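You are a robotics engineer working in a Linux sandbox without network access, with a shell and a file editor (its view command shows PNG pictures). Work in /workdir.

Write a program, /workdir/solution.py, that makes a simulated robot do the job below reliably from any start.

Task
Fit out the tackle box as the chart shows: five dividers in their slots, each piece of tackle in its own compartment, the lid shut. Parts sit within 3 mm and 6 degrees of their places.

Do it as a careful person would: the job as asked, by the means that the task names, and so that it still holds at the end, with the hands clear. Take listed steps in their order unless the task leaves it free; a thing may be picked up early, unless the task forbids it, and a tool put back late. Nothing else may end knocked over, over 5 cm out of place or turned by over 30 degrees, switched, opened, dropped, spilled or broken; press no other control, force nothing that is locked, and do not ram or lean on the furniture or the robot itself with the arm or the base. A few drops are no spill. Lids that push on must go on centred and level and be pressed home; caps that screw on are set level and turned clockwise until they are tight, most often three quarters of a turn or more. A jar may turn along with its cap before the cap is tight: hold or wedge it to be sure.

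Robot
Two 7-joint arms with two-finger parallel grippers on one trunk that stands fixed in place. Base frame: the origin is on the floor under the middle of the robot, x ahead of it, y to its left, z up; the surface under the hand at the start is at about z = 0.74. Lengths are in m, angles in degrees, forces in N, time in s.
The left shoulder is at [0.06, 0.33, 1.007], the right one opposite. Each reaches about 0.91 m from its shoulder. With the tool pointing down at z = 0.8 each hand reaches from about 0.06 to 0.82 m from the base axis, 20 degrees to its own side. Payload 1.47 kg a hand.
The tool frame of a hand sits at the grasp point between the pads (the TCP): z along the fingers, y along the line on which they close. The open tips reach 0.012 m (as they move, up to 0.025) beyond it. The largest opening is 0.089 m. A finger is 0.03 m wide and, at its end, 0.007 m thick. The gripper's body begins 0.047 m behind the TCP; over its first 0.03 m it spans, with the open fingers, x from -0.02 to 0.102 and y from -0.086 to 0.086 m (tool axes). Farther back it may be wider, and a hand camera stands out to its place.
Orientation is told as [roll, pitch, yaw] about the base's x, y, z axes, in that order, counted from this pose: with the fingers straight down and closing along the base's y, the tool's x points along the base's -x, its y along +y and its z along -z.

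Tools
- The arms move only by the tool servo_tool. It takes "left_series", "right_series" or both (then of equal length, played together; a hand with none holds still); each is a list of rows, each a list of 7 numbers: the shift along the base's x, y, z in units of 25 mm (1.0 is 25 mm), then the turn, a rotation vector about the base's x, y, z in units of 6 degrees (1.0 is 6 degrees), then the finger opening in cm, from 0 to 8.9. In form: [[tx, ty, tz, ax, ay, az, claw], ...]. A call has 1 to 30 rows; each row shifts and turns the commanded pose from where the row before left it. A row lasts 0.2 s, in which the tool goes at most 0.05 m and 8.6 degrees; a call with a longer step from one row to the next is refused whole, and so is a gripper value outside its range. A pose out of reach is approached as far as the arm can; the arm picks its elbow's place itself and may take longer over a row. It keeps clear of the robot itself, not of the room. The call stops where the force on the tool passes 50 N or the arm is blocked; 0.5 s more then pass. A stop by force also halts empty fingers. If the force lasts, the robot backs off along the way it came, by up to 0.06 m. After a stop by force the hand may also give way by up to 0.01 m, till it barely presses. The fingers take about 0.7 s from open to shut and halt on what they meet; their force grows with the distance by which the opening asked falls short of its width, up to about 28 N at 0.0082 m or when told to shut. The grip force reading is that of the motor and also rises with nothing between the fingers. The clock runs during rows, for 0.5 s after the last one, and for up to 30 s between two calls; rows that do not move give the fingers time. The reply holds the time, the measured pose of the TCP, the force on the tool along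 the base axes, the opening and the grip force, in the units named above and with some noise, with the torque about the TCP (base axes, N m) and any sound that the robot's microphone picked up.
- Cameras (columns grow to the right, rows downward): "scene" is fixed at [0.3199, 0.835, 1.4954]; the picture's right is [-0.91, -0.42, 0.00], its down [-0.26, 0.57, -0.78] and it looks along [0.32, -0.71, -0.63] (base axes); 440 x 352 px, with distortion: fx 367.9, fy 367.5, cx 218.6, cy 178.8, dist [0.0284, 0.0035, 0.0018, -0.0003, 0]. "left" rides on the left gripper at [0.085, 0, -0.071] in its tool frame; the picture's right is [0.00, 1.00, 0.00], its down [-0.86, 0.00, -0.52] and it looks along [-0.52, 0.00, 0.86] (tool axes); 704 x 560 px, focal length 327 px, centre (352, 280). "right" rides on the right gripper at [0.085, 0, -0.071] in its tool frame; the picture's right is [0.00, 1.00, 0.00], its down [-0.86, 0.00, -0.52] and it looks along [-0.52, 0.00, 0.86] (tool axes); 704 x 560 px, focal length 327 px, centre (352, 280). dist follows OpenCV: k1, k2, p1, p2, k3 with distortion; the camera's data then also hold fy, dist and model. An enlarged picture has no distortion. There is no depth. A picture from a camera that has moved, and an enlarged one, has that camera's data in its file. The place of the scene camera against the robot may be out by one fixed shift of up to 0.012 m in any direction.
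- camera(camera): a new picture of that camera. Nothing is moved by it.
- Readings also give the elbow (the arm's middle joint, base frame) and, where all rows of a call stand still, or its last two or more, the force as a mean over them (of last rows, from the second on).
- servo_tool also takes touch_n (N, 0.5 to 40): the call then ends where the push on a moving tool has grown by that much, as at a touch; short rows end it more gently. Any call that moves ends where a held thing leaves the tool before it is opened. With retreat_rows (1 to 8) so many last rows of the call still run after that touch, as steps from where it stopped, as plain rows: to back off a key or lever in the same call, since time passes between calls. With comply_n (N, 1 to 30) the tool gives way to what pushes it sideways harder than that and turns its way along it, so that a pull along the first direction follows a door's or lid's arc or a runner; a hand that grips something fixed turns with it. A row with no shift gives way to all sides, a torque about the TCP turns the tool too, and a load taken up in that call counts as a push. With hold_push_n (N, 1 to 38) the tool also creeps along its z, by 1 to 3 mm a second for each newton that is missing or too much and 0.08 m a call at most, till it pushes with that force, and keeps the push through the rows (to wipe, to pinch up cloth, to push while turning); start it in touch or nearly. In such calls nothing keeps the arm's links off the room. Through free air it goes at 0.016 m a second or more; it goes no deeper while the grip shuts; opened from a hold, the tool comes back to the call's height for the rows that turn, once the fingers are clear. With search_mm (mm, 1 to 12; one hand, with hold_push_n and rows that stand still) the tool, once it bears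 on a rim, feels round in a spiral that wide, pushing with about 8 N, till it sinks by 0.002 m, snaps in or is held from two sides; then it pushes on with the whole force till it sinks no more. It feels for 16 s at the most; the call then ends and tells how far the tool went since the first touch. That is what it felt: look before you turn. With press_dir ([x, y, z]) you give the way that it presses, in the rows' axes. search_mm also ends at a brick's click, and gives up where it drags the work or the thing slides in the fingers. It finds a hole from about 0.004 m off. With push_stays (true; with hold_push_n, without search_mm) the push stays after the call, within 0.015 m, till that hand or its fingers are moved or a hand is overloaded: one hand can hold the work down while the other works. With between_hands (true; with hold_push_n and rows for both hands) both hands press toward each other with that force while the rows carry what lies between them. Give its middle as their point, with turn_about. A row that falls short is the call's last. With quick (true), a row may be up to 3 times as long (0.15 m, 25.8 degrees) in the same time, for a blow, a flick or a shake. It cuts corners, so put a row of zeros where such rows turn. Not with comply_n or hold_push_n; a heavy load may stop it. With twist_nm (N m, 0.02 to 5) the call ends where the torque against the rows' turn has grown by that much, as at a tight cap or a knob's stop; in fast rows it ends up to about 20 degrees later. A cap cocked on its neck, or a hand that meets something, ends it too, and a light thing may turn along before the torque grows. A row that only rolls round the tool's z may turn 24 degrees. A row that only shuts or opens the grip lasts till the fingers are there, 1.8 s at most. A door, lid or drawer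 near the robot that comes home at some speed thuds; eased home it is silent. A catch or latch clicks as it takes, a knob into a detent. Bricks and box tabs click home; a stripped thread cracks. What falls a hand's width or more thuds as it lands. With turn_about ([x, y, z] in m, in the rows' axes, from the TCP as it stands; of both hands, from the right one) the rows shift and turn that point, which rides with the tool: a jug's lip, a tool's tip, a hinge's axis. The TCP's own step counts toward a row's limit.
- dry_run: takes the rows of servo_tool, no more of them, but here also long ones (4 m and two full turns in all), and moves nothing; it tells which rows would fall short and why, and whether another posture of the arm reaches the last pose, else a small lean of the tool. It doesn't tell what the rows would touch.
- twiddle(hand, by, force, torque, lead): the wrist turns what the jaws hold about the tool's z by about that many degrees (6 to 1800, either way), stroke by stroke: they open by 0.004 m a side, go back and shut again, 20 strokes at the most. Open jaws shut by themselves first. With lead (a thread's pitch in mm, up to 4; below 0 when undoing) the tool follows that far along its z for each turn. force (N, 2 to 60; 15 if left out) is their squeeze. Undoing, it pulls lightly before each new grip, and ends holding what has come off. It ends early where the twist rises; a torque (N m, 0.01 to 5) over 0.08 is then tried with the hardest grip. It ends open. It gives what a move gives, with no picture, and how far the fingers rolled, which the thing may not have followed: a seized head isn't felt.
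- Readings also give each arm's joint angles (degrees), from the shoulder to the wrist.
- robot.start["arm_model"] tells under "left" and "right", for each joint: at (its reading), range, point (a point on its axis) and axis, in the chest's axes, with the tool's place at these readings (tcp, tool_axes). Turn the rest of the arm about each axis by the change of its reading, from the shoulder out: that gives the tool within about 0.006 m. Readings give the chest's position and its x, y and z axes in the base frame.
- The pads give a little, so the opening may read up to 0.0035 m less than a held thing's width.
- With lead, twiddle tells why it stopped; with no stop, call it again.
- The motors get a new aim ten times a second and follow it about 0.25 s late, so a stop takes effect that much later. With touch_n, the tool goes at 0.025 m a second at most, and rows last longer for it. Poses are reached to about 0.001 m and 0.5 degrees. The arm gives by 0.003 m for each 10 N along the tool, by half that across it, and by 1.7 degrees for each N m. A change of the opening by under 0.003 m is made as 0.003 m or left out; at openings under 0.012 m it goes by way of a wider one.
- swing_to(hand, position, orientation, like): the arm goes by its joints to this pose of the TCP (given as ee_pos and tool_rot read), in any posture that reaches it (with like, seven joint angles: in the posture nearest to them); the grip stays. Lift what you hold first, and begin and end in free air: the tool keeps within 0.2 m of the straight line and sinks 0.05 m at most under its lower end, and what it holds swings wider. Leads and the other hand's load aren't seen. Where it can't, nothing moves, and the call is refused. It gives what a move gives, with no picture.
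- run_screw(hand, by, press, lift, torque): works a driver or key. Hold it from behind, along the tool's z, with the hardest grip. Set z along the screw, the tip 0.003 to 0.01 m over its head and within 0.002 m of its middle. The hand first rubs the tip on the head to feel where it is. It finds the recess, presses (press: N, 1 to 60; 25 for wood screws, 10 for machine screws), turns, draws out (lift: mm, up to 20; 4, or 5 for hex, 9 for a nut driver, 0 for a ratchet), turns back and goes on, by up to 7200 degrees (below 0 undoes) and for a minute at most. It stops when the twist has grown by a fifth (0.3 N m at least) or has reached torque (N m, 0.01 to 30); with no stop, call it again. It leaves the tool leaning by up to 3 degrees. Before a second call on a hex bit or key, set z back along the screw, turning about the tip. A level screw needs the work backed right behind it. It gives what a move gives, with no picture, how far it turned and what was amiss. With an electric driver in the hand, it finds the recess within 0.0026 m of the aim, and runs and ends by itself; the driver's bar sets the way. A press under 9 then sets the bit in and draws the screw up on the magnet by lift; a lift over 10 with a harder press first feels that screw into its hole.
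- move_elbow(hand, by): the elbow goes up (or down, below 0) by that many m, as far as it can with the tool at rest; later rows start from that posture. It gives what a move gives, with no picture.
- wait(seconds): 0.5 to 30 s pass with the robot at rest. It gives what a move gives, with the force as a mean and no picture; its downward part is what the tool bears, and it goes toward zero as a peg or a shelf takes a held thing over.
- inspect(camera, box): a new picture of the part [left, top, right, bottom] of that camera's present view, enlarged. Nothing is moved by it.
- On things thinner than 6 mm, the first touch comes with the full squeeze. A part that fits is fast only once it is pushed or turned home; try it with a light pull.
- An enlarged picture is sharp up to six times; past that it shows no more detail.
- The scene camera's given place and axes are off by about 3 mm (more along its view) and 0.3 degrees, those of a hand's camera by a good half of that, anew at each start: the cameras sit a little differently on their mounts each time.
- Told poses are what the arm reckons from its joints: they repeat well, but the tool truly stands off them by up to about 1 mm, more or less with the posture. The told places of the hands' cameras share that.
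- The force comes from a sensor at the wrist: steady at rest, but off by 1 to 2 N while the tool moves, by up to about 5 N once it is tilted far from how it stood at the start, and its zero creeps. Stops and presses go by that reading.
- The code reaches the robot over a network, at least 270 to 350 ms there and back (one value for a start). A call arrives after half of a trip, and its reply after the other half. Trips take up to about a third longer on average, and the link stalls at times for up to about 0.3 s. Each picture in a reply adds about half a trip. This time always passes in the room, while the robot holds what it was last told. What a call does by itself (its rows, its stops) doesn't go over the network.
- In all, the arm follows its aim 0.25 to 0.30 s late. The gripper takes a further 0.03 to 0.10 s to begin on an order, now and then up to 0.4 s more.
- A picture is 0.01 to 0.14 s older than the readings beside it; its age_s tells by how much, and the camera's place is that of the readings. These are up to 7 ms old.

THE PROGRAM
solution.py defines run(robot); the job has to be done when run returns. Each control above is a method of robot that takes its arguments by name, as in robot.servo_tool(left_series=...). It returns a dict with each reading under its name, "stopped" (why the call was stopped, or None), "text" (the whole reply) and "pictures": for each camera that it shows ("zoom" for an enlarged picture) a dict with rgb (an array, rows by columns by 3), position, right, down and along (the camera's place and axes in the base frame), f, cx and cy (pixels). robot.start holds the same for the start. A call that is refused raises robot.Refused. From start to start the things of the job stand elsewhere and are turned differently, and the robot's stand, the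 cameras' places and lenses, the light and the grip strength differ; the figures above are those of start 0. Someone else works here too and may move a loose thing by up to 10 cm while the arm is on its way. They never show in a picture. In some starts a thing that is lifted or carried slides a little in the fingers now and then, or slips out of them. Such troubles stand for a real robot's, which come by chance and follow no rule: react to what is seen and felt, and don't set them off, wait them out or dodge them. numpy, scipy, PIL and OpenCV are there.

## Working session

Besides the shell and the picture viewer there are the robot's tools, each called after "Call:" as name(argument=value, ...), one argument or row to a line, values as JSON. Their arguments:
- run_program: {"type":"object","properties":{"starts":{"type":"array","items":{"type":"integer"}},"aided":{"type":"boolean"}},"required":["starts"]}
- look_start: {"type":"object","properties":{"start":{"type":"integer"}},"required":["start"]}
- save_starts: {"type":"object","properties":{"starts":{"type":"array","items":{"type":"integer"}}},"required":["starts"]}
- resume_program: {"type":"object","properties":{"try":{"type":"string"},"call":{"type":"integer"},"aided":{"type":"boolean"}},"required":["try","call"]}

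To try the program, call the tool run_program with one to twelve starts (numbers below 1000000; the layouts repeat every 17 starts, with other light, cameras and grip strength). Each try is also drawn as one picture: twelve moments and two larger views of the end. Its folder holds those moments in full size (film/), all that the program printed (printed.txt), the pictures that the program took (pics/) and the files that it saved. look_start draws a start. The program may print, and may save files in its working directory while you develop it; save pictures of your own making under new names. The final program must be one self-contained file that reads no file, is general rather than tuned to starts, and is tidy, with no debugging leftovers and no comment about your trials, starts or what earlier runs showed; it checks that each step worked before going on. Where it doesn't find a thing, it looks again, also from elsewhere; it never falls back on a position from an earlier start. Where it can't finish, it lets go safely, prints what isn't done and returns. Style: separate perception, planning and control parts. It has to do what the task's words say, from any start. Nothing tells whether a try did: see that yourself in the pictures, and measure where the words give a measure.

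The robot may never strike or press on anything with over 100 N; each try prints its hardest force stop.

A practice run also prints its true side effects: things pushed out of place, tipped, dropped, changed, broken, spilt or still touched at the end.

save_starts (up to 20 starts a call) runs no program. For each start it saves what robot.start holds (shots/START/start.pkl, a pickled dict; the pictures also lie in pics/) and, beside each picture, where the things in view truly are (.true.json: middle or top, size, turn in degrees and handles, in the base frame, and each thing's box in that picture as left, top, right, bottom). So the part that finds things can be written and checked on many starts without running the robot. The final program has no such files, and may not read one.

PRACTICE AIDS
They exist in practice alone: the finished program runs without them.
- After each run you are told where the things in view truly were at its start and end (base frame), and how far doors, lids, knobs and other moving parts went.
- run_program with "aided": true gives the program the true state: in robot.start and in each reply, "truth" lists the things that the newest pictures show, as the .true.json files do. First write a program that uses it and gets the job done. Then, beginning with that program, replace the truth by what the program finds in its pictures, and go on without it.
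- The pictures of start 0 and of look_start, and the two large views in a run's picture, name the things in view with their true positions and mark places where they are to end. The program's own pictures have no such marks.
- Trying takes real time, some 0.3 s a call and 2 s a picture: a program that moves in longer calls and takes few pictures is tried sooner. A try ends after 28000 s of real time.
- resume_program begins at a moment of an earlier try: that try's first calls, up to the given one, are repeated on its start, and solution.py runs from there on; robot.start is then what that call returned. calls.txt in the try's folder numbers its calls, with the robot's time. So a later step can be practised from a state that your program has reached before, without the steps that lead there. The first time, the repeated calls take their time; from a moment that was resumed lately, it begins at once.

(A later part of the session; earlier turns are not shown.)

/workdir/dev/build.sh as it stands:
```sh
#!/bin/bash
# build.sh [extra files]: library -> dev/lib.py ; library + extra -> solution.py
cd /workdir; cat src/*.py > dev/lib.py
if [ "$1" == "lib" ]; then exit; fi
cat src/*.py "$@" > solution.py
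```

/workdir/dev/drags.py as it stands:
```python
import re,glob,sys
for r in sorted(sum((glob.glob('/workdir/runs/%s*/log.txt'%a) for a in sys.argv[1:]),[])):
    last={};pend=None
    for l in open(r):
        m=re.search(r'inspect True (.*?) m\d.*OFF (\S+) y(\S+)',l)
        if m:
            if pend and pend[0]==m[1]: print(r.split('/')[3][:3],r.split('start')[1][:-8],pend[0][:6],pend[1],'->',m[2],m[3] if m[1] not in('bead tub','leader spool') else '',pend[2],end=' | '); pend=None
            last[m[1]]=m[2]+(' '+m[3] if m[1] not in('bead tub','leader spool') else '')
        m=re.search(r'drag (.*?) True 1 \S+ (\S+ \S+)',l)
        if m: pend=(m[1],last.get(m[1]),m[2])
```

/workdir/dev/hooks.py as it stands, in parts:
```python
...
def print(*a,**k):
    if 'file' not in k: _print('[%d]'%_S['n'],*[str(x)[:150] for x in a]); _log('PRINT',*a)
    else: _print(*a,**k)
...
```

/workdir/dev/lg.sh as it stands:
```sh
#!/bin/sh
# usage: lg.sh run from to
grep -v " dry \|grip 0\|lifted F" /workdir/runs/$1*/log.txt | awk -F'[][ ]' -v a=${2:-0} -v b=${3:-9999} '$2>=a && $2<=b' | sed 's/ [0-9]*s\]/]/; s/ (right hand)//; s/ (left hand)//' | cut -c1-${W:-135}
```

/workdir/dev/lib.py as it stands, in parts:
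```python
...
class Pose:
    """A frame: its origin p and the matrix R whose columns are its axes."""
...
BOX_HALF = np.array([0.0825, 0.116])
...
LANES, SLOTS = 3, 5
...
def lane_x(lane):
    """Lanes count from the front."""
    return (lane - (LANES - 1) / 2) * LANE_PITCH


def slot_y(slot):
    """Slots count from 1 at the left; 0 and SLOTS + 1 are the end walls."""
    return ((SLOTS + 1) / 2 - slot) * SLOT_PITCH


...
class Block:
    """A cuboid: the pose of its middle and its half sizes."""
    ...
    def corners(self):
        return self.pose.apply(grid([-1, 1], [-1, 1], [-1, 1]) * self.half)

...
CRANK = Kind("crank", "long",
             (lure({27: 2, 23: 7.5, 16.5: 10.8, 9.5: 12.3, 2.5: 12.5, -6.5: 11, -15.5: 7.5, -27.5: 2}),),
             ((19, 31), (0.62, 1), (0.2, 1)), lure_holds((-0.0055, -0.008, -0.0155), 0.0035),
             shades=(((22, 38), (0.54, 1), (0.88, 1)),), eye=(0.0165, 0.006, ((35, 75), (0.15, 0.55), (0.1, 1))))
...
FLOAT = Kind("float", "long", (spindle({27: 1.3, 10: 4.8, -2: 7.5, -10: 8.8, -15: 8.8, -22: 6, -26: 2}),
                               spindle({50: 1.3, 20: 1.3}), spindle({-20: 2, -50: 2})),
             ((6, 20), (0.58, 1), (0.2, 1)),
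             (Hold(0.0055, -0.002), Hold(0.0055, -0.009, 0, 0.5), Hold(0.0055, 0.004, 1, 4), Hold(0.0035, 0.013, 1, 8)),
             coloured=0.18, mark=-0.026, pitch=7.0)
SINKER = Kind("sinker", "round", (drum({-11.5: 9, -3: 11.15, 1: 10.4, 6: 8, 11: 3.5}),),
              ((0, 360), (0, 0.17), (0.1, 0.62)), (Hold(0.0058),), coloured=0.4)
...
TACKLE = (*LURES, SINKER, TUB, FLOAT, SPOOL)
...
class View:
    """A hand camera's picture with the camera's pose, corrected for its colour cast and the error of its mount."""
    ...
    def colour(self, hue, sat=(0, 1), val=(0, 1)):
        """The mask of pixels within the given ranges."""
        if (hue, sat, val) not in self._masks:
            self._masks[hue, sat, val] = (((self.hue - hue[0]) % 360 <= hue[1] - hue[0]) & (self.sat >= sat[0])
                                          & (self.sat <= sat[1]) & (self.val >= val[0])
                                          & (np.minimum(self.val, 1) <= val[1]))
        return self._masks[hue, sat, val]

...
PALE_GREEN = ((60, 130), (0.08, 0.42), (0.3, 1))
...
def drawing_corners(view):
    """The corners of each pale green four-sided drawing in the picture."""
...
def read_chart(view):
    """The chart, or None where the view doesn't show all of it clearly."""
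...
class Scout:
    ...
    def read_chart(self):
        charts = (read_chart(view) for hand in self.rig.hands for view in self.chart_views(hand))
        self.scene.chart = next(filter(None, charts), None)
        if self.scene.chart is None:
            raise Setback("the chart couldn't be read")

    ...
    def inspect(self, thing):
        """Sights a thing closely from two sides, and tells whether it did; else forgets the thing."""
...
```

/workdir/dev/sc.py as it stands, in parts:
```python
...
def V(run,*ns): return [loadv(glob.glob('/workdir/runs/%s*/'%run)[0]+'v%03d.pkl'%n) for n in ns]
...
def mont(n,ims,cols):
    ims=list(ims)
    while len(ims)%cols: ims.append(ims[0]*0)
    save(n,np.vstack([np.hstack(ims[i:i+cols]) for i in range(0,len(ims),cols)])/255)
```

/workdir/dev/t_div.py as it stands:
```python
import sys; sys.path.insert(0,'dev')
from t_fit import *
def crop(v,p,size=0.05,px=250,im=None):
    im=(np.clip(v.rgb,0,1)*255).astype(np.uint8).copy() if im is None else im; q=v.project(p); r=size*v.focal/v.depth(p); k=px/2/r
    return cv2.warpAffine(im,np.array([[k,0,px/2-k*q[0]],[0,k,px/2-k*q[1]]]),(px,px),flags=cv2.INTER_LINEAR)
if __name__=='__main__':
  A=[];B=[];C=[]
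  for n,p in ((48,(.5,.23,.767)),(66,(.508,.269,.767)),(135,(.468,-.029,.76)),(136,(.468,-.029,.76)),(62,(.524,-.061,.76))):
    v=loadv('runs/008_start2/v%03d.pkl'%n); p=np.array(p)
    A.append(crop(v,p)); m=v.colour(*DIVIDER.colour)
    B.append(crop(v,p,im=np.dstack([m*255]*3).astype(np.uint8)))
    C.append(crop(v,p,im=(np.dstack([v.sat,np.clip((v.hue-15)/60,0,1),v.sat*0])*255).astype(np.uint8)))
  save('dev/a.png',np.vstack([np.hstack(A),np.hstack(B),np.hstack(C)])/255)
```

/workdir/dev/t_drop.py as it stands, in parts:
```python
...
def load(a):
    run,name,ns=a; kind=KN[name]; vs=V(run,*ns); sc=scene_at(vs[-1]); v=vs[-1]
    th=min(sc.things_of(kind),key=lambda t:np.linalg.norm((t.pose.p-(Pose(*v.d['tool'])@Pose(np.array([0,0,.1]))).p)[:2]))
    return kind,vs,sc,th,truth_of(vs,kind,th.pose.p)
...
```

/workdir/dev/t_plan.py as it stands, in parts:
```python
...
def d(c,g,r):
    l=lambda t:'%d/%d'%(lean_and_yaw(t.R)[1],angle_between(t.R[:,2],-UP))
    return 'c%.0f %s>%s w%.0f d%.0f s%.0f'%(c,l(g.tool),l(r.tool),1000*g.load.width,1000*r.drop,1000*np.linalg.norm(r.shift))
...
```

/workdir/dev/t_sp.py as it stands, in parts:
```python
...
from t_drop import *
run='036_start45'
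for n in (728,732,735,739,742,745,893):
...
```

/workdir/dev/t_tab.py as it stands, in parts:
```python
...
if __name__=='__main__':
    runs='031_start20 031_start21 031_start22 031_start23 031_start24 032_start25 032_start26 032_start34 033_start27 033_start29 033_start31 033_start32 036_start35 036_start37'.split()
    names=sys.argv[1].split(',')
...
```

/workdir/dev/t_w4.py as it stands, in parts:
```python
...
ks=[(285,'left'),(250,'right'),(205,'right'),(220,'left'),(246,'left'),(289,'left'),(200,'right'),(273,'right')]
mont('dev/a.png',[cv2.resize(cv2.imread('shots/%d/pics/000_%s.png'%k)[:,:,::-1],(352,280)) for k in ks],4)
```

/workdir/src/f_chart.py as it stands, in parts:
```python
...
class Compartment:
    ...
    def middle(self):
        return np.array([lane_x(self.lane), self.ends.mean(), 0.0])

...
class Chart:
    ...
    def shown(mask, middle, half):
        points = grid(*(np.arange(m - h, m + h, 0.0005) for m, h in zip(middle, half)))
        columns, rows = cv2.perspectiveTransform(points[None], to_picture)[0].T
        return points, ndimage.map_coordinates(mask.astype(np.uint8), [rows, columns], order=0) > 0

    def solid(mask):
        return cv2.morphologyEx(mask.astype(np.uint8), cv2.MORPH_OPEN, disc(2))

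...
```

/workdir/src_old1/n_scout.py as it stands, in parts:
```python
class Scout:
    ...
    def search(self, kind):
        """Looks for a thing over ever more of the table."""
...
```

```bash
cd /workdir; python3 dev/drags.py 044; echo; W=150 dev/lg.sh 044_start220 0 245; cat src/f_chart.py
```

```text
044 133 minnow 2,-0 -5 -> -0,-1 -2 y8 l0 | 044 133 bead t 5,-0 -> 1,2  y0 l0 | 044 200 pencil 2,3 0 -> 1,-2 0 y-9 l0 | 044 205 crank -11,-8 -15 -> 0,-0 -0 y134 l0 | 044 220 crank 0,-1 -5 -> 0,0 1 y93 l0 | 044 220 bead t 0,4 -> 1,1  y-0 l15 | 044 220 bead t -0,4 -> 2,2  y-0 l0 | 044 246 minnow 2,-2 -3 -> 2,1 -0 y2 l15 | 044 246 minnow 2,1 -0 -> 1,-0 -1 y-45 l21 | 044 246 float -0,4 0 -> 0,4 -0 y-88 l0 | 044 246 float 0,4 -0 -> -1,6 -0 y92 l0 | 044 250 bead t 5,0 -> 0,-1  y-0 l0 | 044 285 bead t -5,-1 -> -6,-2  y-180 l0 | 044 285 bead t -3,2 -> -2,-2  y180 l0 | 044 289 pencil 2,3 0 -> 0,2 1 y-3 l0 | 044 289 popper -1,3 -0 -> 1,2 0 y-94 l0 | 044 289 popper 1,2 0 -> -1,1 0 y86 l0 | 044 289 float -3,-1 -4 -> -4,-1 -0 y86 l0 | 044 289 float -4,-1 -0 -> -3,-0 -0 y-94 l0 | 
[12] cal left [ 0.0005 -0.0023  0.0012] [ 0.03 -0.25  0.15] [ 0.5937 -0.032   0.776 ] 0.7
[42] PRINT Setback: the chart couldn't be read.
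[54] cal left [-0.     -0.0029  0.0013] [-0.06 -0.06 -0.18] [ 0.5939 -0.0316  0.776 ] 1.1
[70] chart [(0, 1), (0, 4), (1, 2), (1, 5), (2, 3)] [(2, 0, 1), (2, 3, 1), (1, 0, 1), (1, 2, 1), (1, 5, 1), (0, 0, 1), (0, 1, 1), (0, 4, 1)]
[80] survey left False div 0.81 div 0.82 div 0.83 div 0.83 div 0.81 board None rack 549,261,746
[87] cal right [ 0.0016  0.0016 -0.0011] [-0.28 -0.23  0.43] [ 0.5911 -0.0319  0.776 ] 0.7
[97] survey right False min 0.82 pen 0.87 cra 0.85 pop 0.90 sin 0.73 bea 0.84 flo 0.73 lea 0.87 board 564,-284,746 rack 549,261,746
[101] choose divider 8s left 562,182,791 y-170 l0 open 21/3.0 -> 592,-107,783 y-179 l0 drop 0 shift 0
[103] confirm True m0.81 err 1,1,1 yaw -0 tilt 0/0
[108] picked gap 0.0028
[114] in_hand True err 2,0,1 yaw 1 tilt 1/0 moved 2.1mm 1.6deg gap 0.0028
[115] let go 593,-108,784 y180 l1 drop 2 F [-1.1, 0.8, 3.4]
[121] slot (1, 5) True err 2,1,-0 yaw 1 tilt 0/0
[122] choose divider 0s left 555,221,791 y-170 l0 open 21/3.0 -> 540,-70,783 y-179 l0 drop 0 shift 0
[124] confirm False m0.82 err 0,1,1 yaw -0 tilt 0/0
[124] PRINT Setback: the divider has moved.
[130] inspect True divider m0.71 err 1,1,1 yaw -0 tilt 0/0  [127, 130]
[131] choose divider 0s left 555,222,791 y10 l0 open 21/3.0 -> 540,-70,783 y1 l0 drop 0 shift 0
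[133] confirm True m0.71 err 1,1,1 yaw -0 tilt 0/0
[138] picked gap 0.0028
[142] in_hand True err 1,1,1 yaw -2 tilt 1/1 moved 1.6mm 1.9deg gap 0.0028
[143]   reply ["stopped in row 21: the force on the tool changed by as much as was asked; the commanded pose now lies on the row's l
[148] in_hand True err 1,0,1 yaw -2 tilt 1/1 moved 0.5mm 0.4deg gap 0.0028
[149]   reply ["stopped in row 20: the force on the tool changed by as much as was asked; the commanded pose now lies on the row's l
[154] in_hand True err 1,1,1 yaw -2 tilt 1/2 moved 0.3mm 0.6deg gap 0.0028
[155]   reply ["stopped in row 19: the force on the tool changed by as much as was asked; the commanded pose now lies on the row's l
[160] in_hand True err 1,1,1 yaw -2 tilt 0/2 moved 0.2mm 0.2deg gap 0.0028
[161]   reply ["stopped in row 20: the force on the tool changed by as much as was asked; the commanded pose now lies on the row's l
[162] PRINT Setback: the divider didn't go in.
[164]   reply ["stopped in row 6: the force on the tool changed by as much as was asked; the commanded pose now lies on the row's li
[164] let go 461,-21,779 y94 l1 drop 0 F [-0.1, -0.3, 0.1]
[166] PRINT set down divider 460,-21,757
[174] slot (0, 4) False err -56,37,-0 yaw -0 tilt 0/0
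[181] inspect True divider m0.81 err -0,1,1 yaw 0 tilt 0/0  [177, 181]
[184] unwound right -21,-29,-2,139,-1,71,-162
[188] choose divider 6s right 460,-22,779 y-86 l0 open 21/3.0 -> 531,-69,783 y-179 l0 drop 0 shift 0
[190] confirm True m0.79 err -0,1,1 yaw 1 tilt 0/0
[195] picked gap 0.0028
[199] in_hand True err -1,1,0 yaw -0 tilt 0/1 moved 0.9mm 0.2deg gap 0.0028
[200]   reply ["stopped in row 25: the force on the tool changed by as much as was asked; the commanded pose now lies on the row's 
[200] let go 531,-68,784 y-179 l1 drop 1 F [-0.4, -0.2, 0.5]
[206] slot (0, 4) True err -1,1,-0 yaw 0 tilt 0/0
[209] choose divider 2s left 548,262,791 y-170 l0 open 21/3.0 -> 639,-29,783 y0 l0 drop 0 shift 0
[211] confirm True m0.83 err 0,1,1 yaw -0 tilt 0/0
[216] picked gap 0.0028
[222] in_hand True err 0,0,-1 yaw -2 tilt 1/0 moved 1.7mm 1.7deg gap 0.0028
[223]   reply ["stopped in row 22: the force on the tool changed by as much as was asked; the commanded pose now lies on the row's l
[228] in_hand True err 0,1,0 yaw -2 tilt 1/1 moved 0.6mm 0.8deg gap 0.0028
[229]   reply ["stopped in row 26: the force on the tool changed by as much as was asked; the commanded pose now lies on the row's l
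[229] let go 639,-30,783 y4 l1 drop 0 F [-0.2, -0.4, 1.0]
[235] slot (2, 3) True err 1,1,-0 yaw -1 tilt 0/0
[236] choose divider 0s left 541,301,791 y-170 l0 open 21/3.0 -> 585,7,783 y-177 l0 drop 0 shift 0
[238] confirm False m0.83 err 1,1,1 yaw -0 tilt 0/0
[238] PRINT Setback: the divider has moved.
[244] inspect True divider m0.73 err 1,1,1 yaw -0 tilt 0/0  [241, 244]
[245] choose divider 0s left 541,301,791 y10 l0 open 21/3.0 -> 585,7,783 y3 l0 drop 0 shift 0

# ---- The chart -------------------------------------------------------------------------------------------------------

PALE_GREEN = ((60, 130), (0.08, 0.42), (0.3, 1))


@dataclass(frozen=True)
class Compartment:
    """The part of a lane between two slots; head is +1 where the thing in it points to the left, else -1."""
    lane: int
    left: int
    right: int
    head: int = 1

    @property
    def ends(self):
        return np.array([slot_y(self.right) + DIVIDER.half[1] * (self.right <= SLOTS),
                         slot_y(self.left) - DIVIDER.half[1] * (self.left > 0)])

    @property
    def middle(self):
        return np.array([lane_x(self.lane), self.ends.mean(), 0.0])

    @property
    def half(self):
        return np.array([LANE_PITCH - WALL, np.ptp(self.ends)]) / 2


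@dataclass(frozen=True, eq=False)
class Chart:
    """What the chart asks for, and the room that it takes up."""
    slots: list
    compartments: dict
    block: Block


def drawing_corners(view):
    """The corners of each pale green four-sided drawing in the picture."""
    green = cv2.morphologyEx(view.colour(*PALE_GREEN).astype(np.uint8), cv2.MORPH_OPEN, disc(1))
    for contour in cv2.findContours(cv2.morphologyEx(green, cv2.MORPH_CLOSE, disc(5)), cv2.RETR_EXTERNAL,
                                    cv2.CHAIN_APPROX_NONE)[0]:
        hull = cv2.convexHull(contour)
        corners = cv2.approxPolyDP(hull, 0.03 * cv2.arcLength(hull, True), True)[:, 0]
        if len(corners) == 4 and cv2.contourArea(contour) > max(5000, 0.7 * cv2.contourArea(hull)):
            yield sharpen_corners(corners.astype(float), contour[:, 0].astype(float))


def sharpen_corners(corners, contour):
    """Where the lines meet that fit the contour along each of the four sides."""
    lines = []
    for start, end in zip(corners, np.roll(corners, -1, 0)):
        offsets = np.abs((contour - start) @ (unit(end - start)[::-1] * [1, -1]))
        *along, x, y = cv2.fitLine(contour[offsets < 4].astype(np.float32), cv2.DIST_HUBER, 0, 0.01, 0.01)[:, 0]
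        lines.append(np.cross([x, y, 1], [x + along[0], y + along[1], 1]))
    meetings = np.cross(np.roll(lines, 1, 0), lines)
    return meetings[:, :2] / meetings[:, 2:]


def read_drawing(view, corners):
    """The slots and compartments in a drawing whose corners are front right, front left, back left, back right."""
    outline = (BOX_HALF - WALL) * [[-1, -1], [-1, 1], [1, 1], [1, -1]]
    to_picture = cv2.getPerspectiveTransform(outline.astype(np.float32), corners.astype(np.float32))

    def shown(mask, middle, half):
        points = grid(*(np.arange(m - h, m + h, 0.0005) for m, h in zip(middle, half)))
        columns, rows = cv2.perspectiveTransform(points[None], to_picture)[0].T
        return points, ndimage.map_coordinates(mask.astype(np.uint8), [rows, columns], order=0) > 0

    def solid(mask):
        return cv2.morphologyEx(mask.astype(np.uint8), cv2.MORPH_OPEN, disc(2))

    yellow = view.colour((30, 55), (0.5, 1), (0.3, 1))
    if shown(yellow, (-BOX_HALF[0] - 0.006, 0), (0.006, 0.015))[1].mean() < 0.25:
        return None
    slots = [(lane, slot) for lane in range(LANES) for slot in range(1, SLOTS + 1)
             if shown(yellow, (lane_x(lane), slot_y(slot)), (0.018, 0.005))[1].mean() > 0.12]
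    cells = []
    for lane in range(LANES):
        ends = [0, *(slot for row, slot in slots if row == lane), SLOTS + 1]
        cells += [Compartment(lane, left, right) for left, right in zip(ends, ends[1:])]
    paper = view.colour(*PALE_GREEN) & (cv2.fillConvexPoly(np.zeros(view.val.shape), corners.astype(np.int32), 1) > 0)
    white = (view.val > 0.8 * np.median(view.val[paper])) & (view.sat < 0.2) & ~view.colour(
        (50, 140), (0.6 * np.median(view.sat[paper]), 1))
    grey = (view.val < 0.75 * np.median(view.val[paper])) & (view.sat < 0.25) & ~paper
    inks = [solid({FLOAT: white, SINKER: grey}.get(kind, view.colour(*kind.colour))) for kind in TACKLE]
    areas = np.array([[shown(ink, cell.middle[:2], cell.half - 0.002)[1].sum() for cell in cells] for ink in inks])
    kinds, places = linear_sum_assignment(-np.sqrt(areas))
    if len(kinds) < len(TACKLE) or areas[kinds, places].min() < 150:
        return None
    compartments = {}
    for kind, ink, cell in zip(TACKLE, inks, (cells[place] for place in places)):
        points, body = shown(ink, cell.middle[:2], cell.half - 0.002)
        if kind is FLOAT:
            sign = -shown(view.colour(*kind.colour), cell.middle[:2], cell.half - 0.002)[1].astype(float)
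        elif kind is POPPER:
            sign = shown(solid(white), cell.middle[:2], cell.half - 0.002)[1]
        else:
            shade = shown(view.val < 0.6 * np.median(view.val[ink > 0]), cell.middle[:2], cell.half - 0.002)[1]
            spread = (points - points[body].mean(0)) / points[body].std(0)
            sign = shade & (np.linalg.norm(spread, axis=1) < 1.7)
        leftward = (sign * (points[:, 1] - points[body, 1].mean())).sum()
        compartments[kind] = replace(cell, head=1 if leftward >= 0 else -1)
    return slots, compartments


def chart_block(view, corners):
    """The room that the chart and its stand take up."""
    outline = np.pad(DRAWING_HALF * [[-1, -1], [-1, 1], [1, 1], [1, -1]], ((0, 0), (0, 1)))
    _, rotation, position = cv2.solvePnP(outline, (corners - view.centre) / view.focal, np.eye(3), None,
                                         flags=cv2.SOLVEPNP_IPPE)
    sheet = view.camera @ Pose(position[:, 0], cv2.Rodrigues(rotation)[0])
    return Block.spanning((-0.15, -0.205, 0.003), (0.165, 0.205, -0.03), sheet)


def read_chart(view):
    """The chart, or None where the view doesn't show all of it clearly."""
    for corners in drawing_corners(view):
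        sides = np.linspace(corners, np.roll(corners, 1, 0), 12).reshape(-1, 2)
        if view.hidden(sides + 0.03 * (sides - corners.mean(0)), 0.2).any():
            continue
        if cv2.contourArea(corners.astype(np.float32), oriented=True) < 0:
            corners = corners[::-1]
        for turned in (np.roll(corners, steps, 0) for steps in range(4)):
            reading = read_drawing(view, turned)
            if reading and len(reading[0]) == DIVIDER_COUNT:
                return Chart(*reading, chart_block(view, turned))
    return None
```

```bash
cd /workdir; ls runs/044_start220/v0[0-7]*.pkl | sed 's/.*\/v//;s/.pkl//' | tr '\n' ' '; cat > dev/t220.py <<'E'
from sc import *
ns=[int(f[-7:-4]) for f in sorted(glob.glob('runs/044_start220/v0[1-7]*.pkl'))]; ns=[n for n in ns if 12<n<=42 or 54<n<=70]
vs=V('044_start220',*ns); ims=[]
for n,v in zip(ns,vs):
    im=(np.clip(v.rgb,0,1)*255).astype(np.uint8).copy(); cs=list(drawing_corners(v))
    for c in cs: cv2.polylines(im,[c.astype(np.int32)],True,(255,0,0),2)
    cv2.putText(im,'%d %s %s'%(n,v.side,read_chart(v) is not None),(10,40),0,1.2,(0,0,255),3); ims.append(cv2.resize(im,(352,280)))
mont('dev/a.png',ims,5); print(vs[0].d['white'],vs[-1].d['white'])
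E
python3 dev/t220.py
```

```text
006 008 010 012 014 016 018 020 022 024 026 028 030 032 034 036 038 040 042 048 050 052 054 056 058 060 062 064 066 068 070 072 074 076 078 [1.0543766  0.99844885 0.9471746 ] [1.0572429 0.9999097 0.9428474]
```

View /workdir/dev/a.png

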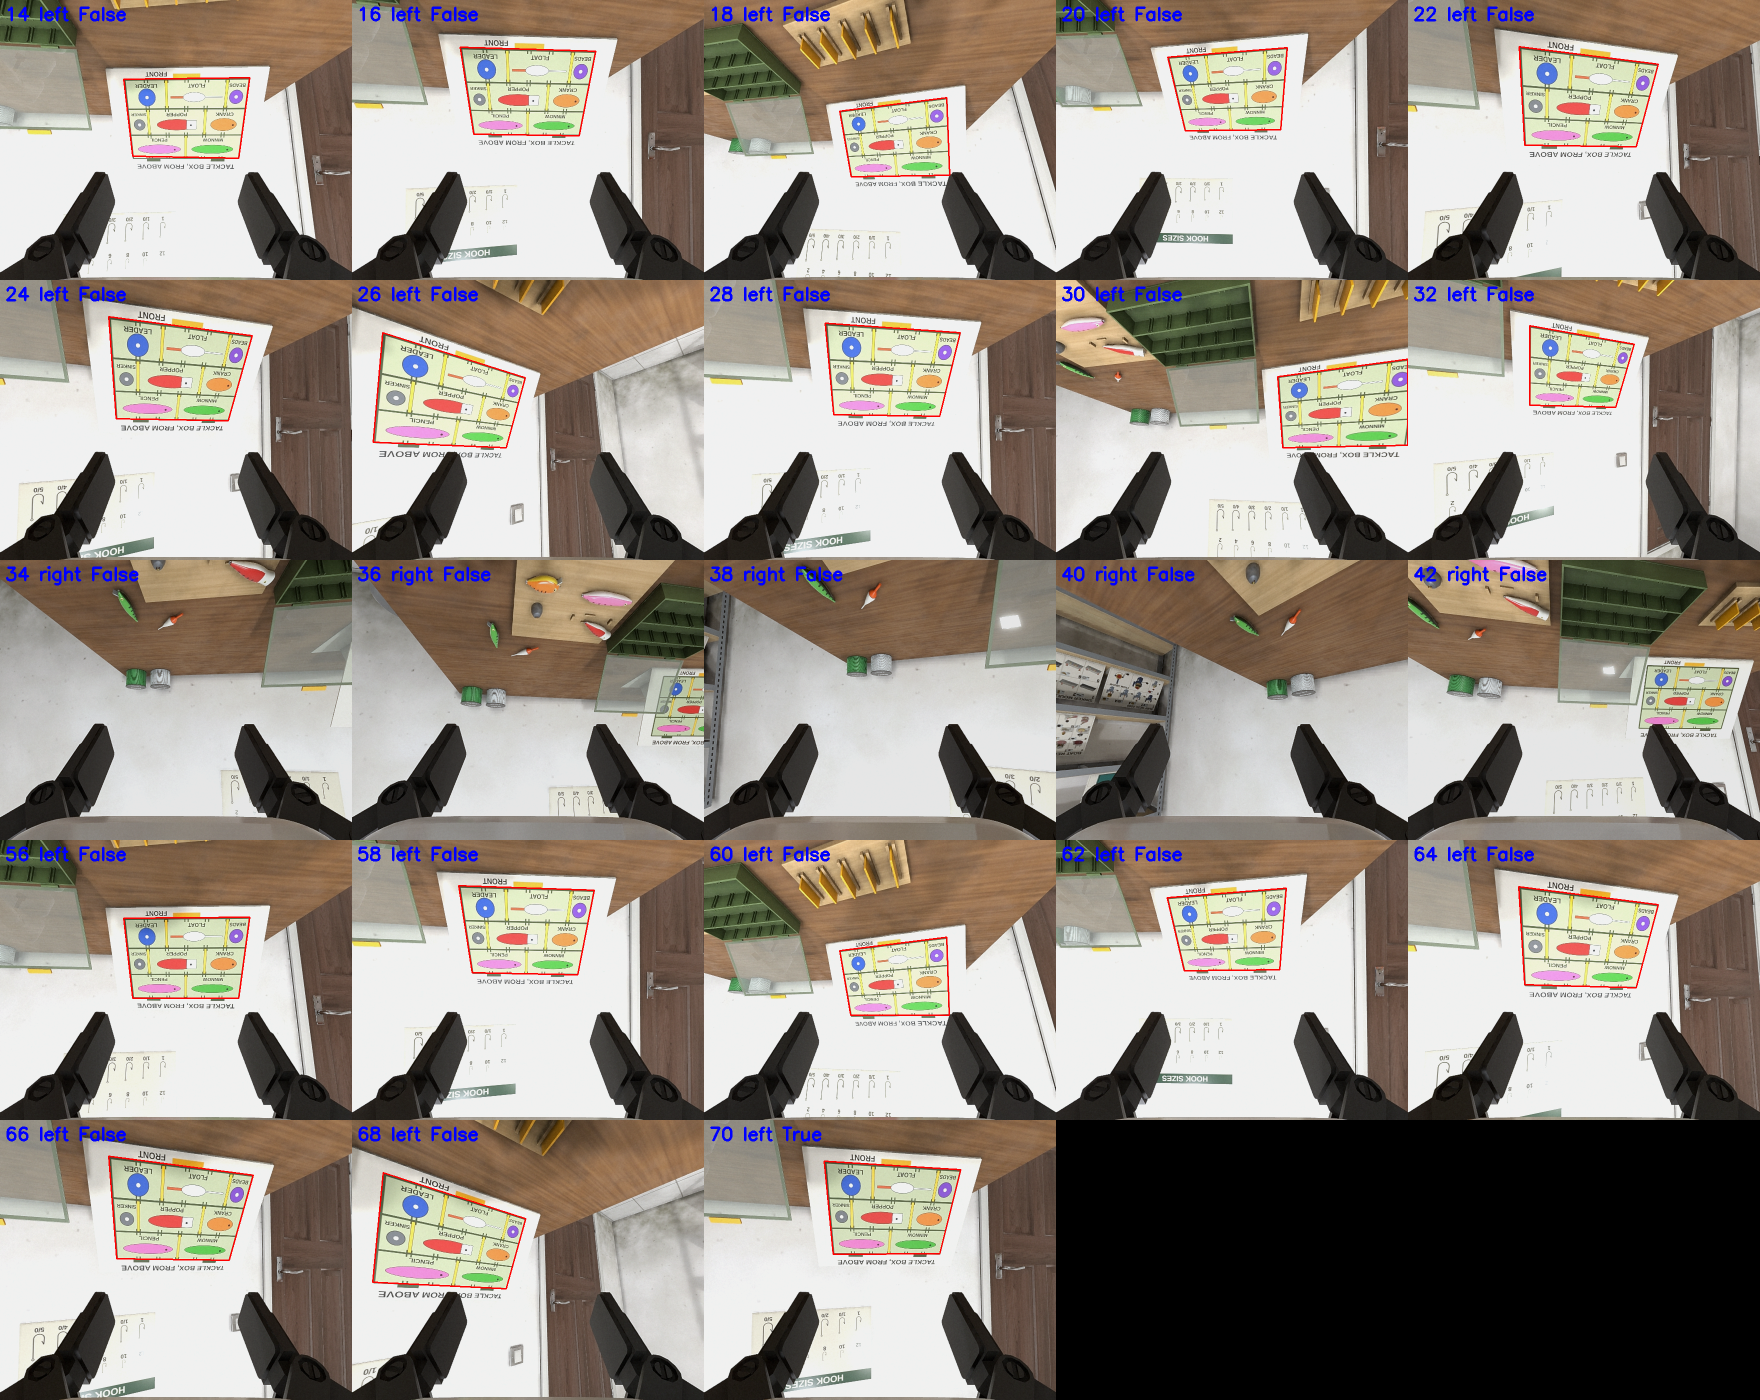

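```bash
cd /workdir; grep -n "def loadv" -A10 dev/t_div.py; cat > dev/t_chart.py <<'E'
import os; os.environ['OMP_NUM_THREADS']='1'; os.environ['OPENBLAS_NUM_THREADS']='1'
from sc import *
import re,pickle,multiprocessing as mp
cv2.setNumThreads(1)
GOOD=([(0,1),(0,4),(1,2),(1,5),(2,3)],[(2,0,1),(2,3,1),(1,0,1),(1,2,1),(1,5,1),(0,0,1),(0,1,1),(0,4,1)])
def altered(f,gain,blur=0):
    d=pickle.load(open(f,'rb')); rgb=d['pic']['rgb'].astype(np.float32)*gain
    if blur: rgb=cv2.GaussianBlur(rgb,(0,0),blur)
    pic=dict(d['pic'],rgb=np.clip(rgb,0,255).astype(np.uint8))
    v=View(pic,d['side'],Pose(),d['white'],[Block(Pose(p,R),h) for p,R,h in d['hands']]); v.d=d; return v
def verdict(v):
    c=read_chart(v)
    if c is None: return '.'
    return '+' if (c.slots,[(x.lane,x.left,x.head) for x in c.compartments.values()])==GOOD else 'X'
def one(r):
    m=re.search(r'\[(\d+) \d+s\] chart',open(r+'/log.txt').read())
    if not m: return ''
    fs=[f for f in sorted(glob.glob(r+'/v0*.pkl')) if 12<int(f[-7:-4])<=min(int(m[1]),32)]
    return r.split('start')[1]+':'+'|'.join(''.join(verdict(altered(f,*a)) for f in fs) for a in ((1,0),(.65,0),(1.2,0),(1.45,0),(1,.9)))
if __name__=='__main__':
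    with mp.Pool(2) as p: print('  '.join(p.map(one,sorted(glob.glob('/workdir/runs/03[3-8]_start*')+glob.glob('/workdir/runs/04*_start*')))))
E
time python3 dev/t_chart.py; cat > /tmp/x.py <<'E'
import sys; sys.path.insert(0,'/workdir/dev')
from sc import *
for run,n in (('044_start220',16),('044_start220',28),('044_start200',14),('044_start285',14),('044_start289',14)):
    v=V(run,n)[0]; c=next(drawing_corners(v)); m=cv2.fillConvexPoly(np.zeros(v.val.shape),c.astype(np.int32),1)>0
    p=m&v.colour(*PALE_GREEN); y=m&v.colour((38,64),(.4,1),(.3,1))
    print(run,n,'paper',*[np.percentile(a[p],[10,50,90]).round(2) for a in (v.hue,v.sat,v.val)],'yellow',y.sum(),*[np.percentile(a[y],[10,50,90]).round(2) for a in (v.hue,v.sat,v.val)])
E
python3 /tmp/x.py
```

```text
27:..+|..+|..+|...|..+  28:+|+|+|.|+  29:+|+|+|.|+  31:+|+|+|.|+  32:+|+|.|.|+  33:.+|.+|..|..|.+  11:+|+|+|.|+  28:+|+|+|.|+  11:+|+|+|.|+  15:.+|.+|.+|..|.+  35:.+|.+|..|..|.+  37:+|+|+|.|+  45:.+|.+|..|..|.+  49:+|+|+|.|+  102:+|+|+|.|+  104:+|+|.|.|+  106:...+|...+|....|....|...+  107:.+|.+|.+|..|.+  108:+|+|.|.|+  109:+|+|.|.|+  114:+|+|+|.|+  115:+|+|+|+|+  120:.+|.+|..|..|.+  122:+|+|+|.|+  127:+|+|+|.|+  128:.+|.+|..|..|.+  129:.+|.+|..|..|.+  130:+|+|+|+|+    134:.+|.+|.+|..|.+  135:.+|.+|.+|..|.+  133:....+|....+|.....|.....|....+  200:+|+|+|.|+  205:.+|.+|.+|..|.+  220:..........|..........|..........|..........|..........  246:+|+|+|.|+  250:+|+|+|.|+  285:.+|.+|..|..|.+  289:+|+|.|.|+
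044_start220 16 paper [71.13 76.12 79.19] [0.13 0.16 0.21] [0.58 0.92 0.94] yellow 1444 [55.42 57.82 59.58] [0.43 0.5  0.57] [0.74 0.89 0.94]
044_start220 28 paper [63.97 69.95 77.95] [0.11 0.14 0.2 ] [0.6  0.94 0.95] yellow 1419 [57.48 59.6  60.17] [0.42 0.5  0.56] [0.73 0.9  0.94]
044_start200 14 paper [76.69 79.95 83.27] [0.15 0.17 0.21] [0.44 0.66 0.68] yellow 1669 [42.73 43.47 47.01] [0.49 0.67 0.77] [0.52 0.77 0.86]
real	0m14.161s
user	0m22.011s
sys	0m1.600s
Traceback (most recent call last):
  File "/tmp/x.py", line 4, in <module>
    v=V(run,n)[0]; c=next(drawing_corners(v)); m=cv2.fillConvexPoly(np.zeros(v.val.shape),c.astype(np.int32),1)>0
      ~^^^^^^^
  File "/workdir/dev/sc.py", line 6, in V
    def V(run,*ns): return [loadv(glob.glob('/workdir/runs/%s*/'%run)[0]+'v%03d.pkl'%n) for n in ns]
                            ~~~~~^^^^^^^^^^^^^^^^^^^^^^^^^^^^^^^^^^^^^^^^^^^^^^^^^^^^^^
  File "/workdir/dev/data.py", line 5, in loadv
    d=pickle.load(open(f,'rb'))
                  ~~~~^^^^^^^^
FileNotFoundError: [Errno 2] No such file or directory: '/workdir/runs/044_start285/v014.pkl'
```

```bash
cd /workdir; grep -n "^MINNOW\|^PENCIL\|^CRANK\|^POPPER\|^TUB\|^SPOOL\|^DIVIDER =" -A3 src/b_models.py | grep -o "Kind(\"[a-z ]*\"\|(([-0-9]*, [0-9]*), ([0-9., ]*), ([0-9., ]*))" | tr '\n' ' '; cat > dev/t_chart2.py <<'E'
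from t_chart import *
ims=[]
for run,idx,g in (('033_start27',0,1),('033_start27',1,1),('037_start106',0,1),('037_start106',1,1),('037_start106',2,1),('044_start133',1,1),('044_start133',2,1),('044_start133',3,1),('037_start104',0,1.2),('037_start102',0,1.45),('044_start246',0,1.45),('044_start220',1,1.2)):
    fs=[f for f in sorted(glob.glob('runs/%s/v0*.pkl'%run)) if 12<int(f[-7:-4])]
    v=altered(fs[idx],g); im=(np.clip(v.rgb,0,1)*255).astype(np.uint8).copy()
    for c in drawing_corners(v): cv2.polylines(im,[c.astype(np.int32)],True,(255,0,0),1)
    ims.append(cv2.resize(im[:440],(440,275)))
mont('dev/a.png',ims,4)
E
python3 dev/t_chart2.py
```

```text
Kind("minnow" ((100, 150), (0.3, 1), (0.12, 1)) Kind("pencil" ((300, 345), (0.16, 1), (0.15, 1)) Kind("crank" ((19, 31), (0.62, 1), (0.2, 1)) ((22, 38), (0.54, 1), (0.88, 1)) ((35, 75), (0.15, 0.55), (0.1, 1)) Kind("popper" ((347, 369), (0.42, 1), (0.12, 1)) Kind("float" Kind("bead tub" ((240, 290), (0.3, 1), (0.08, 1)) Kind("leader spool" ((200, 235), (0.35, 1), (0.1, 1)) Kind("divider" ((30, 50), (0.54, 1), (0.18, 1)) ((35, 55), (0.425, 1), (0.66, 1)) ((30, 50), (0.7, 1), (0.08, 1)) ((36, 66), (0.12, 1), (0.6, 1)) 
```

View /workdir/dev/a.png

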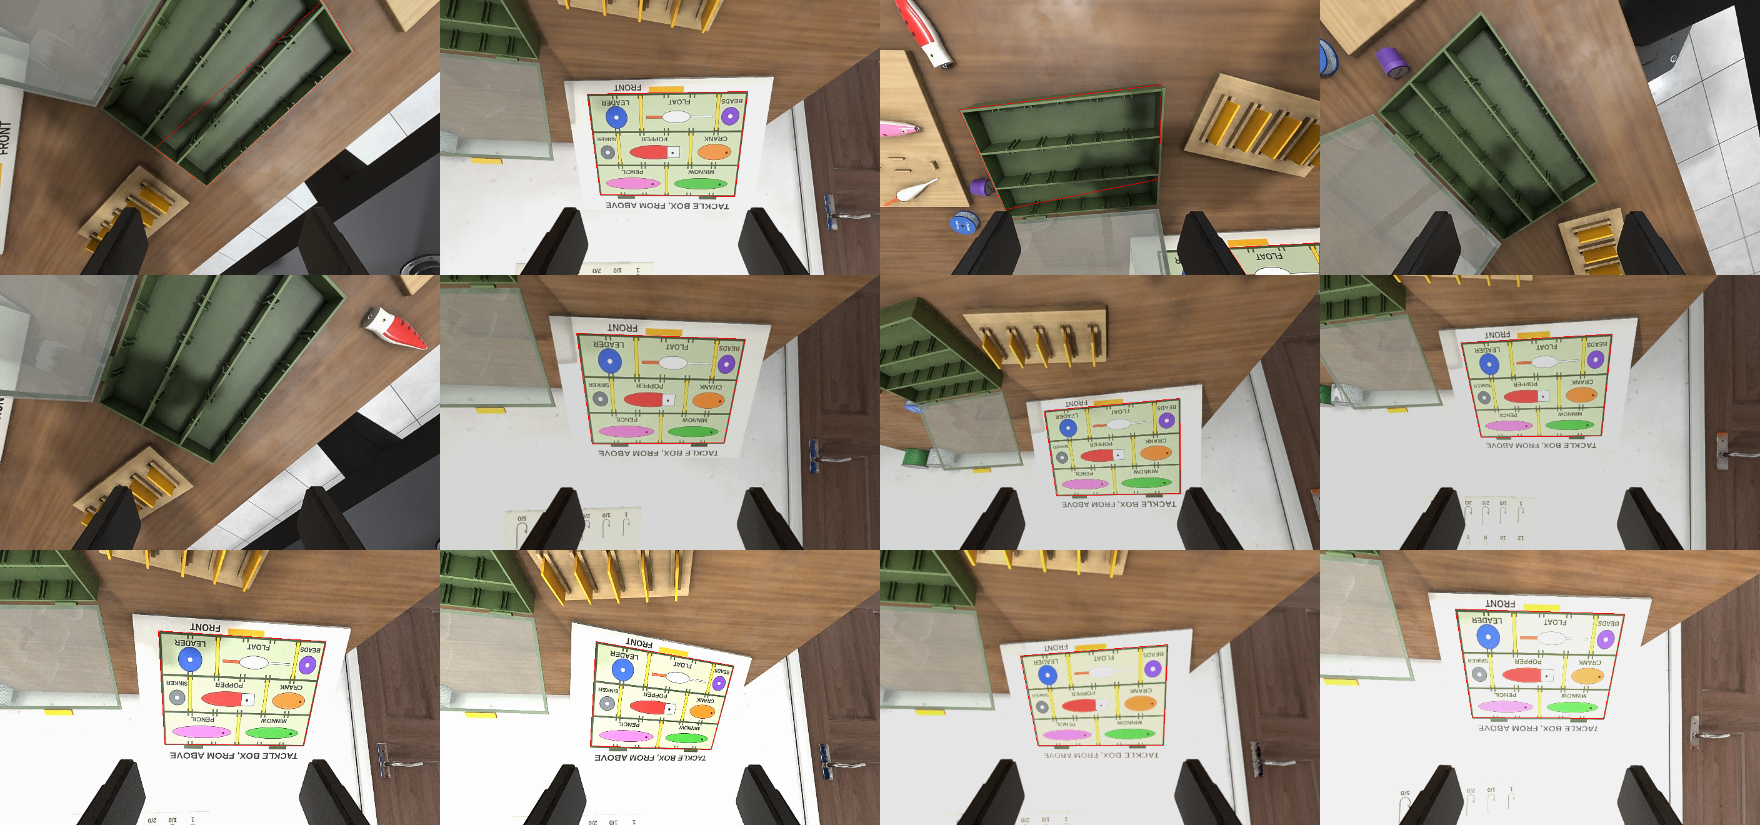

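```bash
cd /workdir; python3 - <<'E'
import sys; sys.path.insert(0,'/workdir/dev'); from ed import *
sub('src/f_chart.py','''    yellow = view.colour((30, 55), (0.5, 1), (0.3, 1))
    if shown(yellow, (-BOX_HALF[0] - 0.006, 0), (0.006, 0.015))[1].mean() < 0.25:
        return None
    slots = [(lane, slot) for lane in range(LANES) for slot in range(1, SLOTS + 1)
             if shown(yellow, (lane_x(lane), slot_y(slot)), (0.018, 0.005))[1].mean() > 0.12]
''','''    def has_divider(lane, slot):
        left, on, right = (shown(yellow, (lane_x(lane), slot_y(slot) + aside), (0.018, half))[1].mean()
                           for aside, half in ((0.009, 0.002), (0.0, 0.005), (-0.009, 0.002)))
        return on > 0.12 + 2 * min(left, right)

    paper = view.colour(*PALE_GREEN) & (cv2.fillConvexPoly(np.zeros(view.val.shape), corners.astype(np.int32), 1) > 0)
    yellow = view.colour((30, 64), (0.12 + 1.3 * np.median(view.sat[paper]), 1), (0.3, 1))
    if shown(yellow, (-BOX_HALF[0] - 0.006, 0), (0.006, 0.015))[1].mean() < 0.25:
        return None
    slots = [place for place in product(range(LANES), range(1, SLOTS + 1)) if has_divider(*place)]
''')
sub('src/f_chart.py','''    paper = view.colour(*PALE_GREEN) & (cv2.fillConvexPoly(np.zeros(view.val.shape), corners.astype(np.int32), 1) > 0)
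    white =''','''    white =''')
sub('src/f_chart.py','''    inks = [solid({FLOAT: white, SINKER: grey}.get(kind, view.colour(*kind.colour))) for kind in TACKLE]
''','''    orange = view.colour((19, 52), (0.4, 1), (0.2, 1))
    inks = [solid({FLOAT: white, SINKER: grey, CRANK: orange}.get(kind, view.colour(*kind.colour))) for kind in TACKLE]
''')
sub('src/f_chart.py','''            sign = -shown(view.colour(*kind.colour), cell.middle[:2], cell.half - 0.002)[1].astype(float)
''','''            sign = -shown(view.colour((0, 35), (0.35, 1)), cell.middle[:2], cell.half - 0.002)[1].astype(float)
''')
sub('dev/t_chart.py','''if 12<int(f[-7:-4])<=min(int(m[1]),32)]''','''if int(re.search(r'\\[(\\d+) \\d+s\\] cal',open(r+'/log.txt').read())[1])<int(f[-7:-4])<=min(int(m[1]),32)]''')
E
dev/build.sh lib; python3 dev/t_chart.py
```

```text
27:++|++|.+|.+|++  28:+|+|+|.|+  29:+|+|+|+|+  31:+|+|+|+|+  32:+|+|+|.|+  33:+|+|+|.|+  11:+|+|+|.|+  28:+|+|+|.|+  11:+|+|+|.|+  15:+|+|+|+|+  35:+|+|+|.|+  37:+|+|+|.|+  45:++|++|..|..|++  49:+|+|+|.|+  102:+|+|+|X|+  104:+|+|+|.|+  106:+|+|+|.|+  107:+|+|+|+|+  108:+|+|+|.|+  109:+|+|+|.|+  114:+|+|+|+|+  115:+|+|+|+|+  120:+|+|+|.|+  122:+|+|+|+|+  127:+|+|+|+|+  128:+|+|+|.|+  129:+|+|+|.|+  130:+|+|+|+|+    134:+|+|+|.|+  135:+|+|+|.|+  133:++.++|+++++|....X|.....|++.++  200:+|+|+|+|+  205:+|+|+|+|+  220:++.+++.+.+|++.+++.+.+|..........|..........|++.+++.+.+  246:+|+|+|+|+  250:+|+|+|X|+  285:+|+|+|.|+  289:+|+|+|.|+
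```

```bash
cd /workdir; cat > dev/t_chart3.py <<'E'
from t_chart import *
import lib,inspect
src=inspect.getsource(lib.read_drawing).replace('    kinds, places =','    LOG.append((slots,np.median(view.sat[paper]).round(2),areas.max(1)))\n    kinds, places =')
lib.LOG=[]; exec(src,lib.__dict__)
for run,idx,g in (('037_start102',0,1.45),('044_start250',0,1.45),('044_start133',4,1.2),('044_start133',1,1.2),('044_start220',1,1.2),('036_start45',1,1.2),('038_start120',0,1.45),('044_start289',0,1.45),('036_start37',0,1.45),('044_start220',2,1),('044_start133',2,1)):
    r='runs/'+run; n0=int(re.search(r'\[(\d+) \d+s\] cal',open(r+'/log.txt').read())[1])
    fs=[f for f in sorted(glob.glob(r+'/v0*.pkl')) if n0<int(f[-7:-4])]
    lib.LOG.clear(); v=altered(fs[idx],g); c=lib.read_chart(v)
    print(run,len(list(drawing_corners(v))),[(s==GOOD[0] or s,p,a) for s,p,a in lib.LOG],c and [(x.lane,x.left,x.head) for x in c.compartments.values()])
E
python3 dev/t_chart3.py
```

```text
037_start102 1 [(True, np.float32(0.13), array([5376, 6041, 4055, 4298, 1518, 1732, 7836, 3054]))] [(2, 0, 1), (2, 3, 1), (1, 0, 1), (1, 2, -1), (1, 5, 1), (0, 0, 1), (0, 1, 1), (0, 4, 1)]
044_start250 1 [(True, np.float32(0.13), array([ 5320,  5870,  4029,  3978,  1170,  1588, 11243,  2937]))] [(2, 0, 1), (2, 3, 1), (1, 0, 1), (1, 2, -1), (1, 5, 1), (0, 0, 1), (0, 1, 1), (0, 4, 1)]
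044_start133 1 [(True, np.float32(0.14), array([ 4966,  5840,  4075,  4013,  1230,  1709, 11507,  2946]))] [(2, 0, 1), (2, 3, 1), (1, 0, 1), (1, 2, -1), (1, 5, 1), (0, 0, 1), (0, 1, 1), (0, 4, 1)]
044_start133 1 [(True, np.float32(0.14), array([ 5149,  5682,  4202,  3973,     0,  1765, 13304,  2833]))] None
044_start220 1 [(True, np.float32(0.17), array([ 5298,  5713,  3836,  4052,     0,  1689, 17511,  2935]))] None
036_start45 1 [(True, np.float32(0.12), array([5348, 5794, 4076, 4053,  111, 1747, 6741, 2915]))] None
038_start120 1 [(True, np.float32(0.19), array([ 5209,  5851,  3929,  3985,     0,  1681, 13511,  2946]))] None
044_start289 0 [] None
036_start37 1 [(True, np.float32(0.13), array([ 5268,  5882,  4011,  4049,     0,  1667, 12641,  2943]))] None
044_start220 1 [] None
044_start133 1 [] None
```

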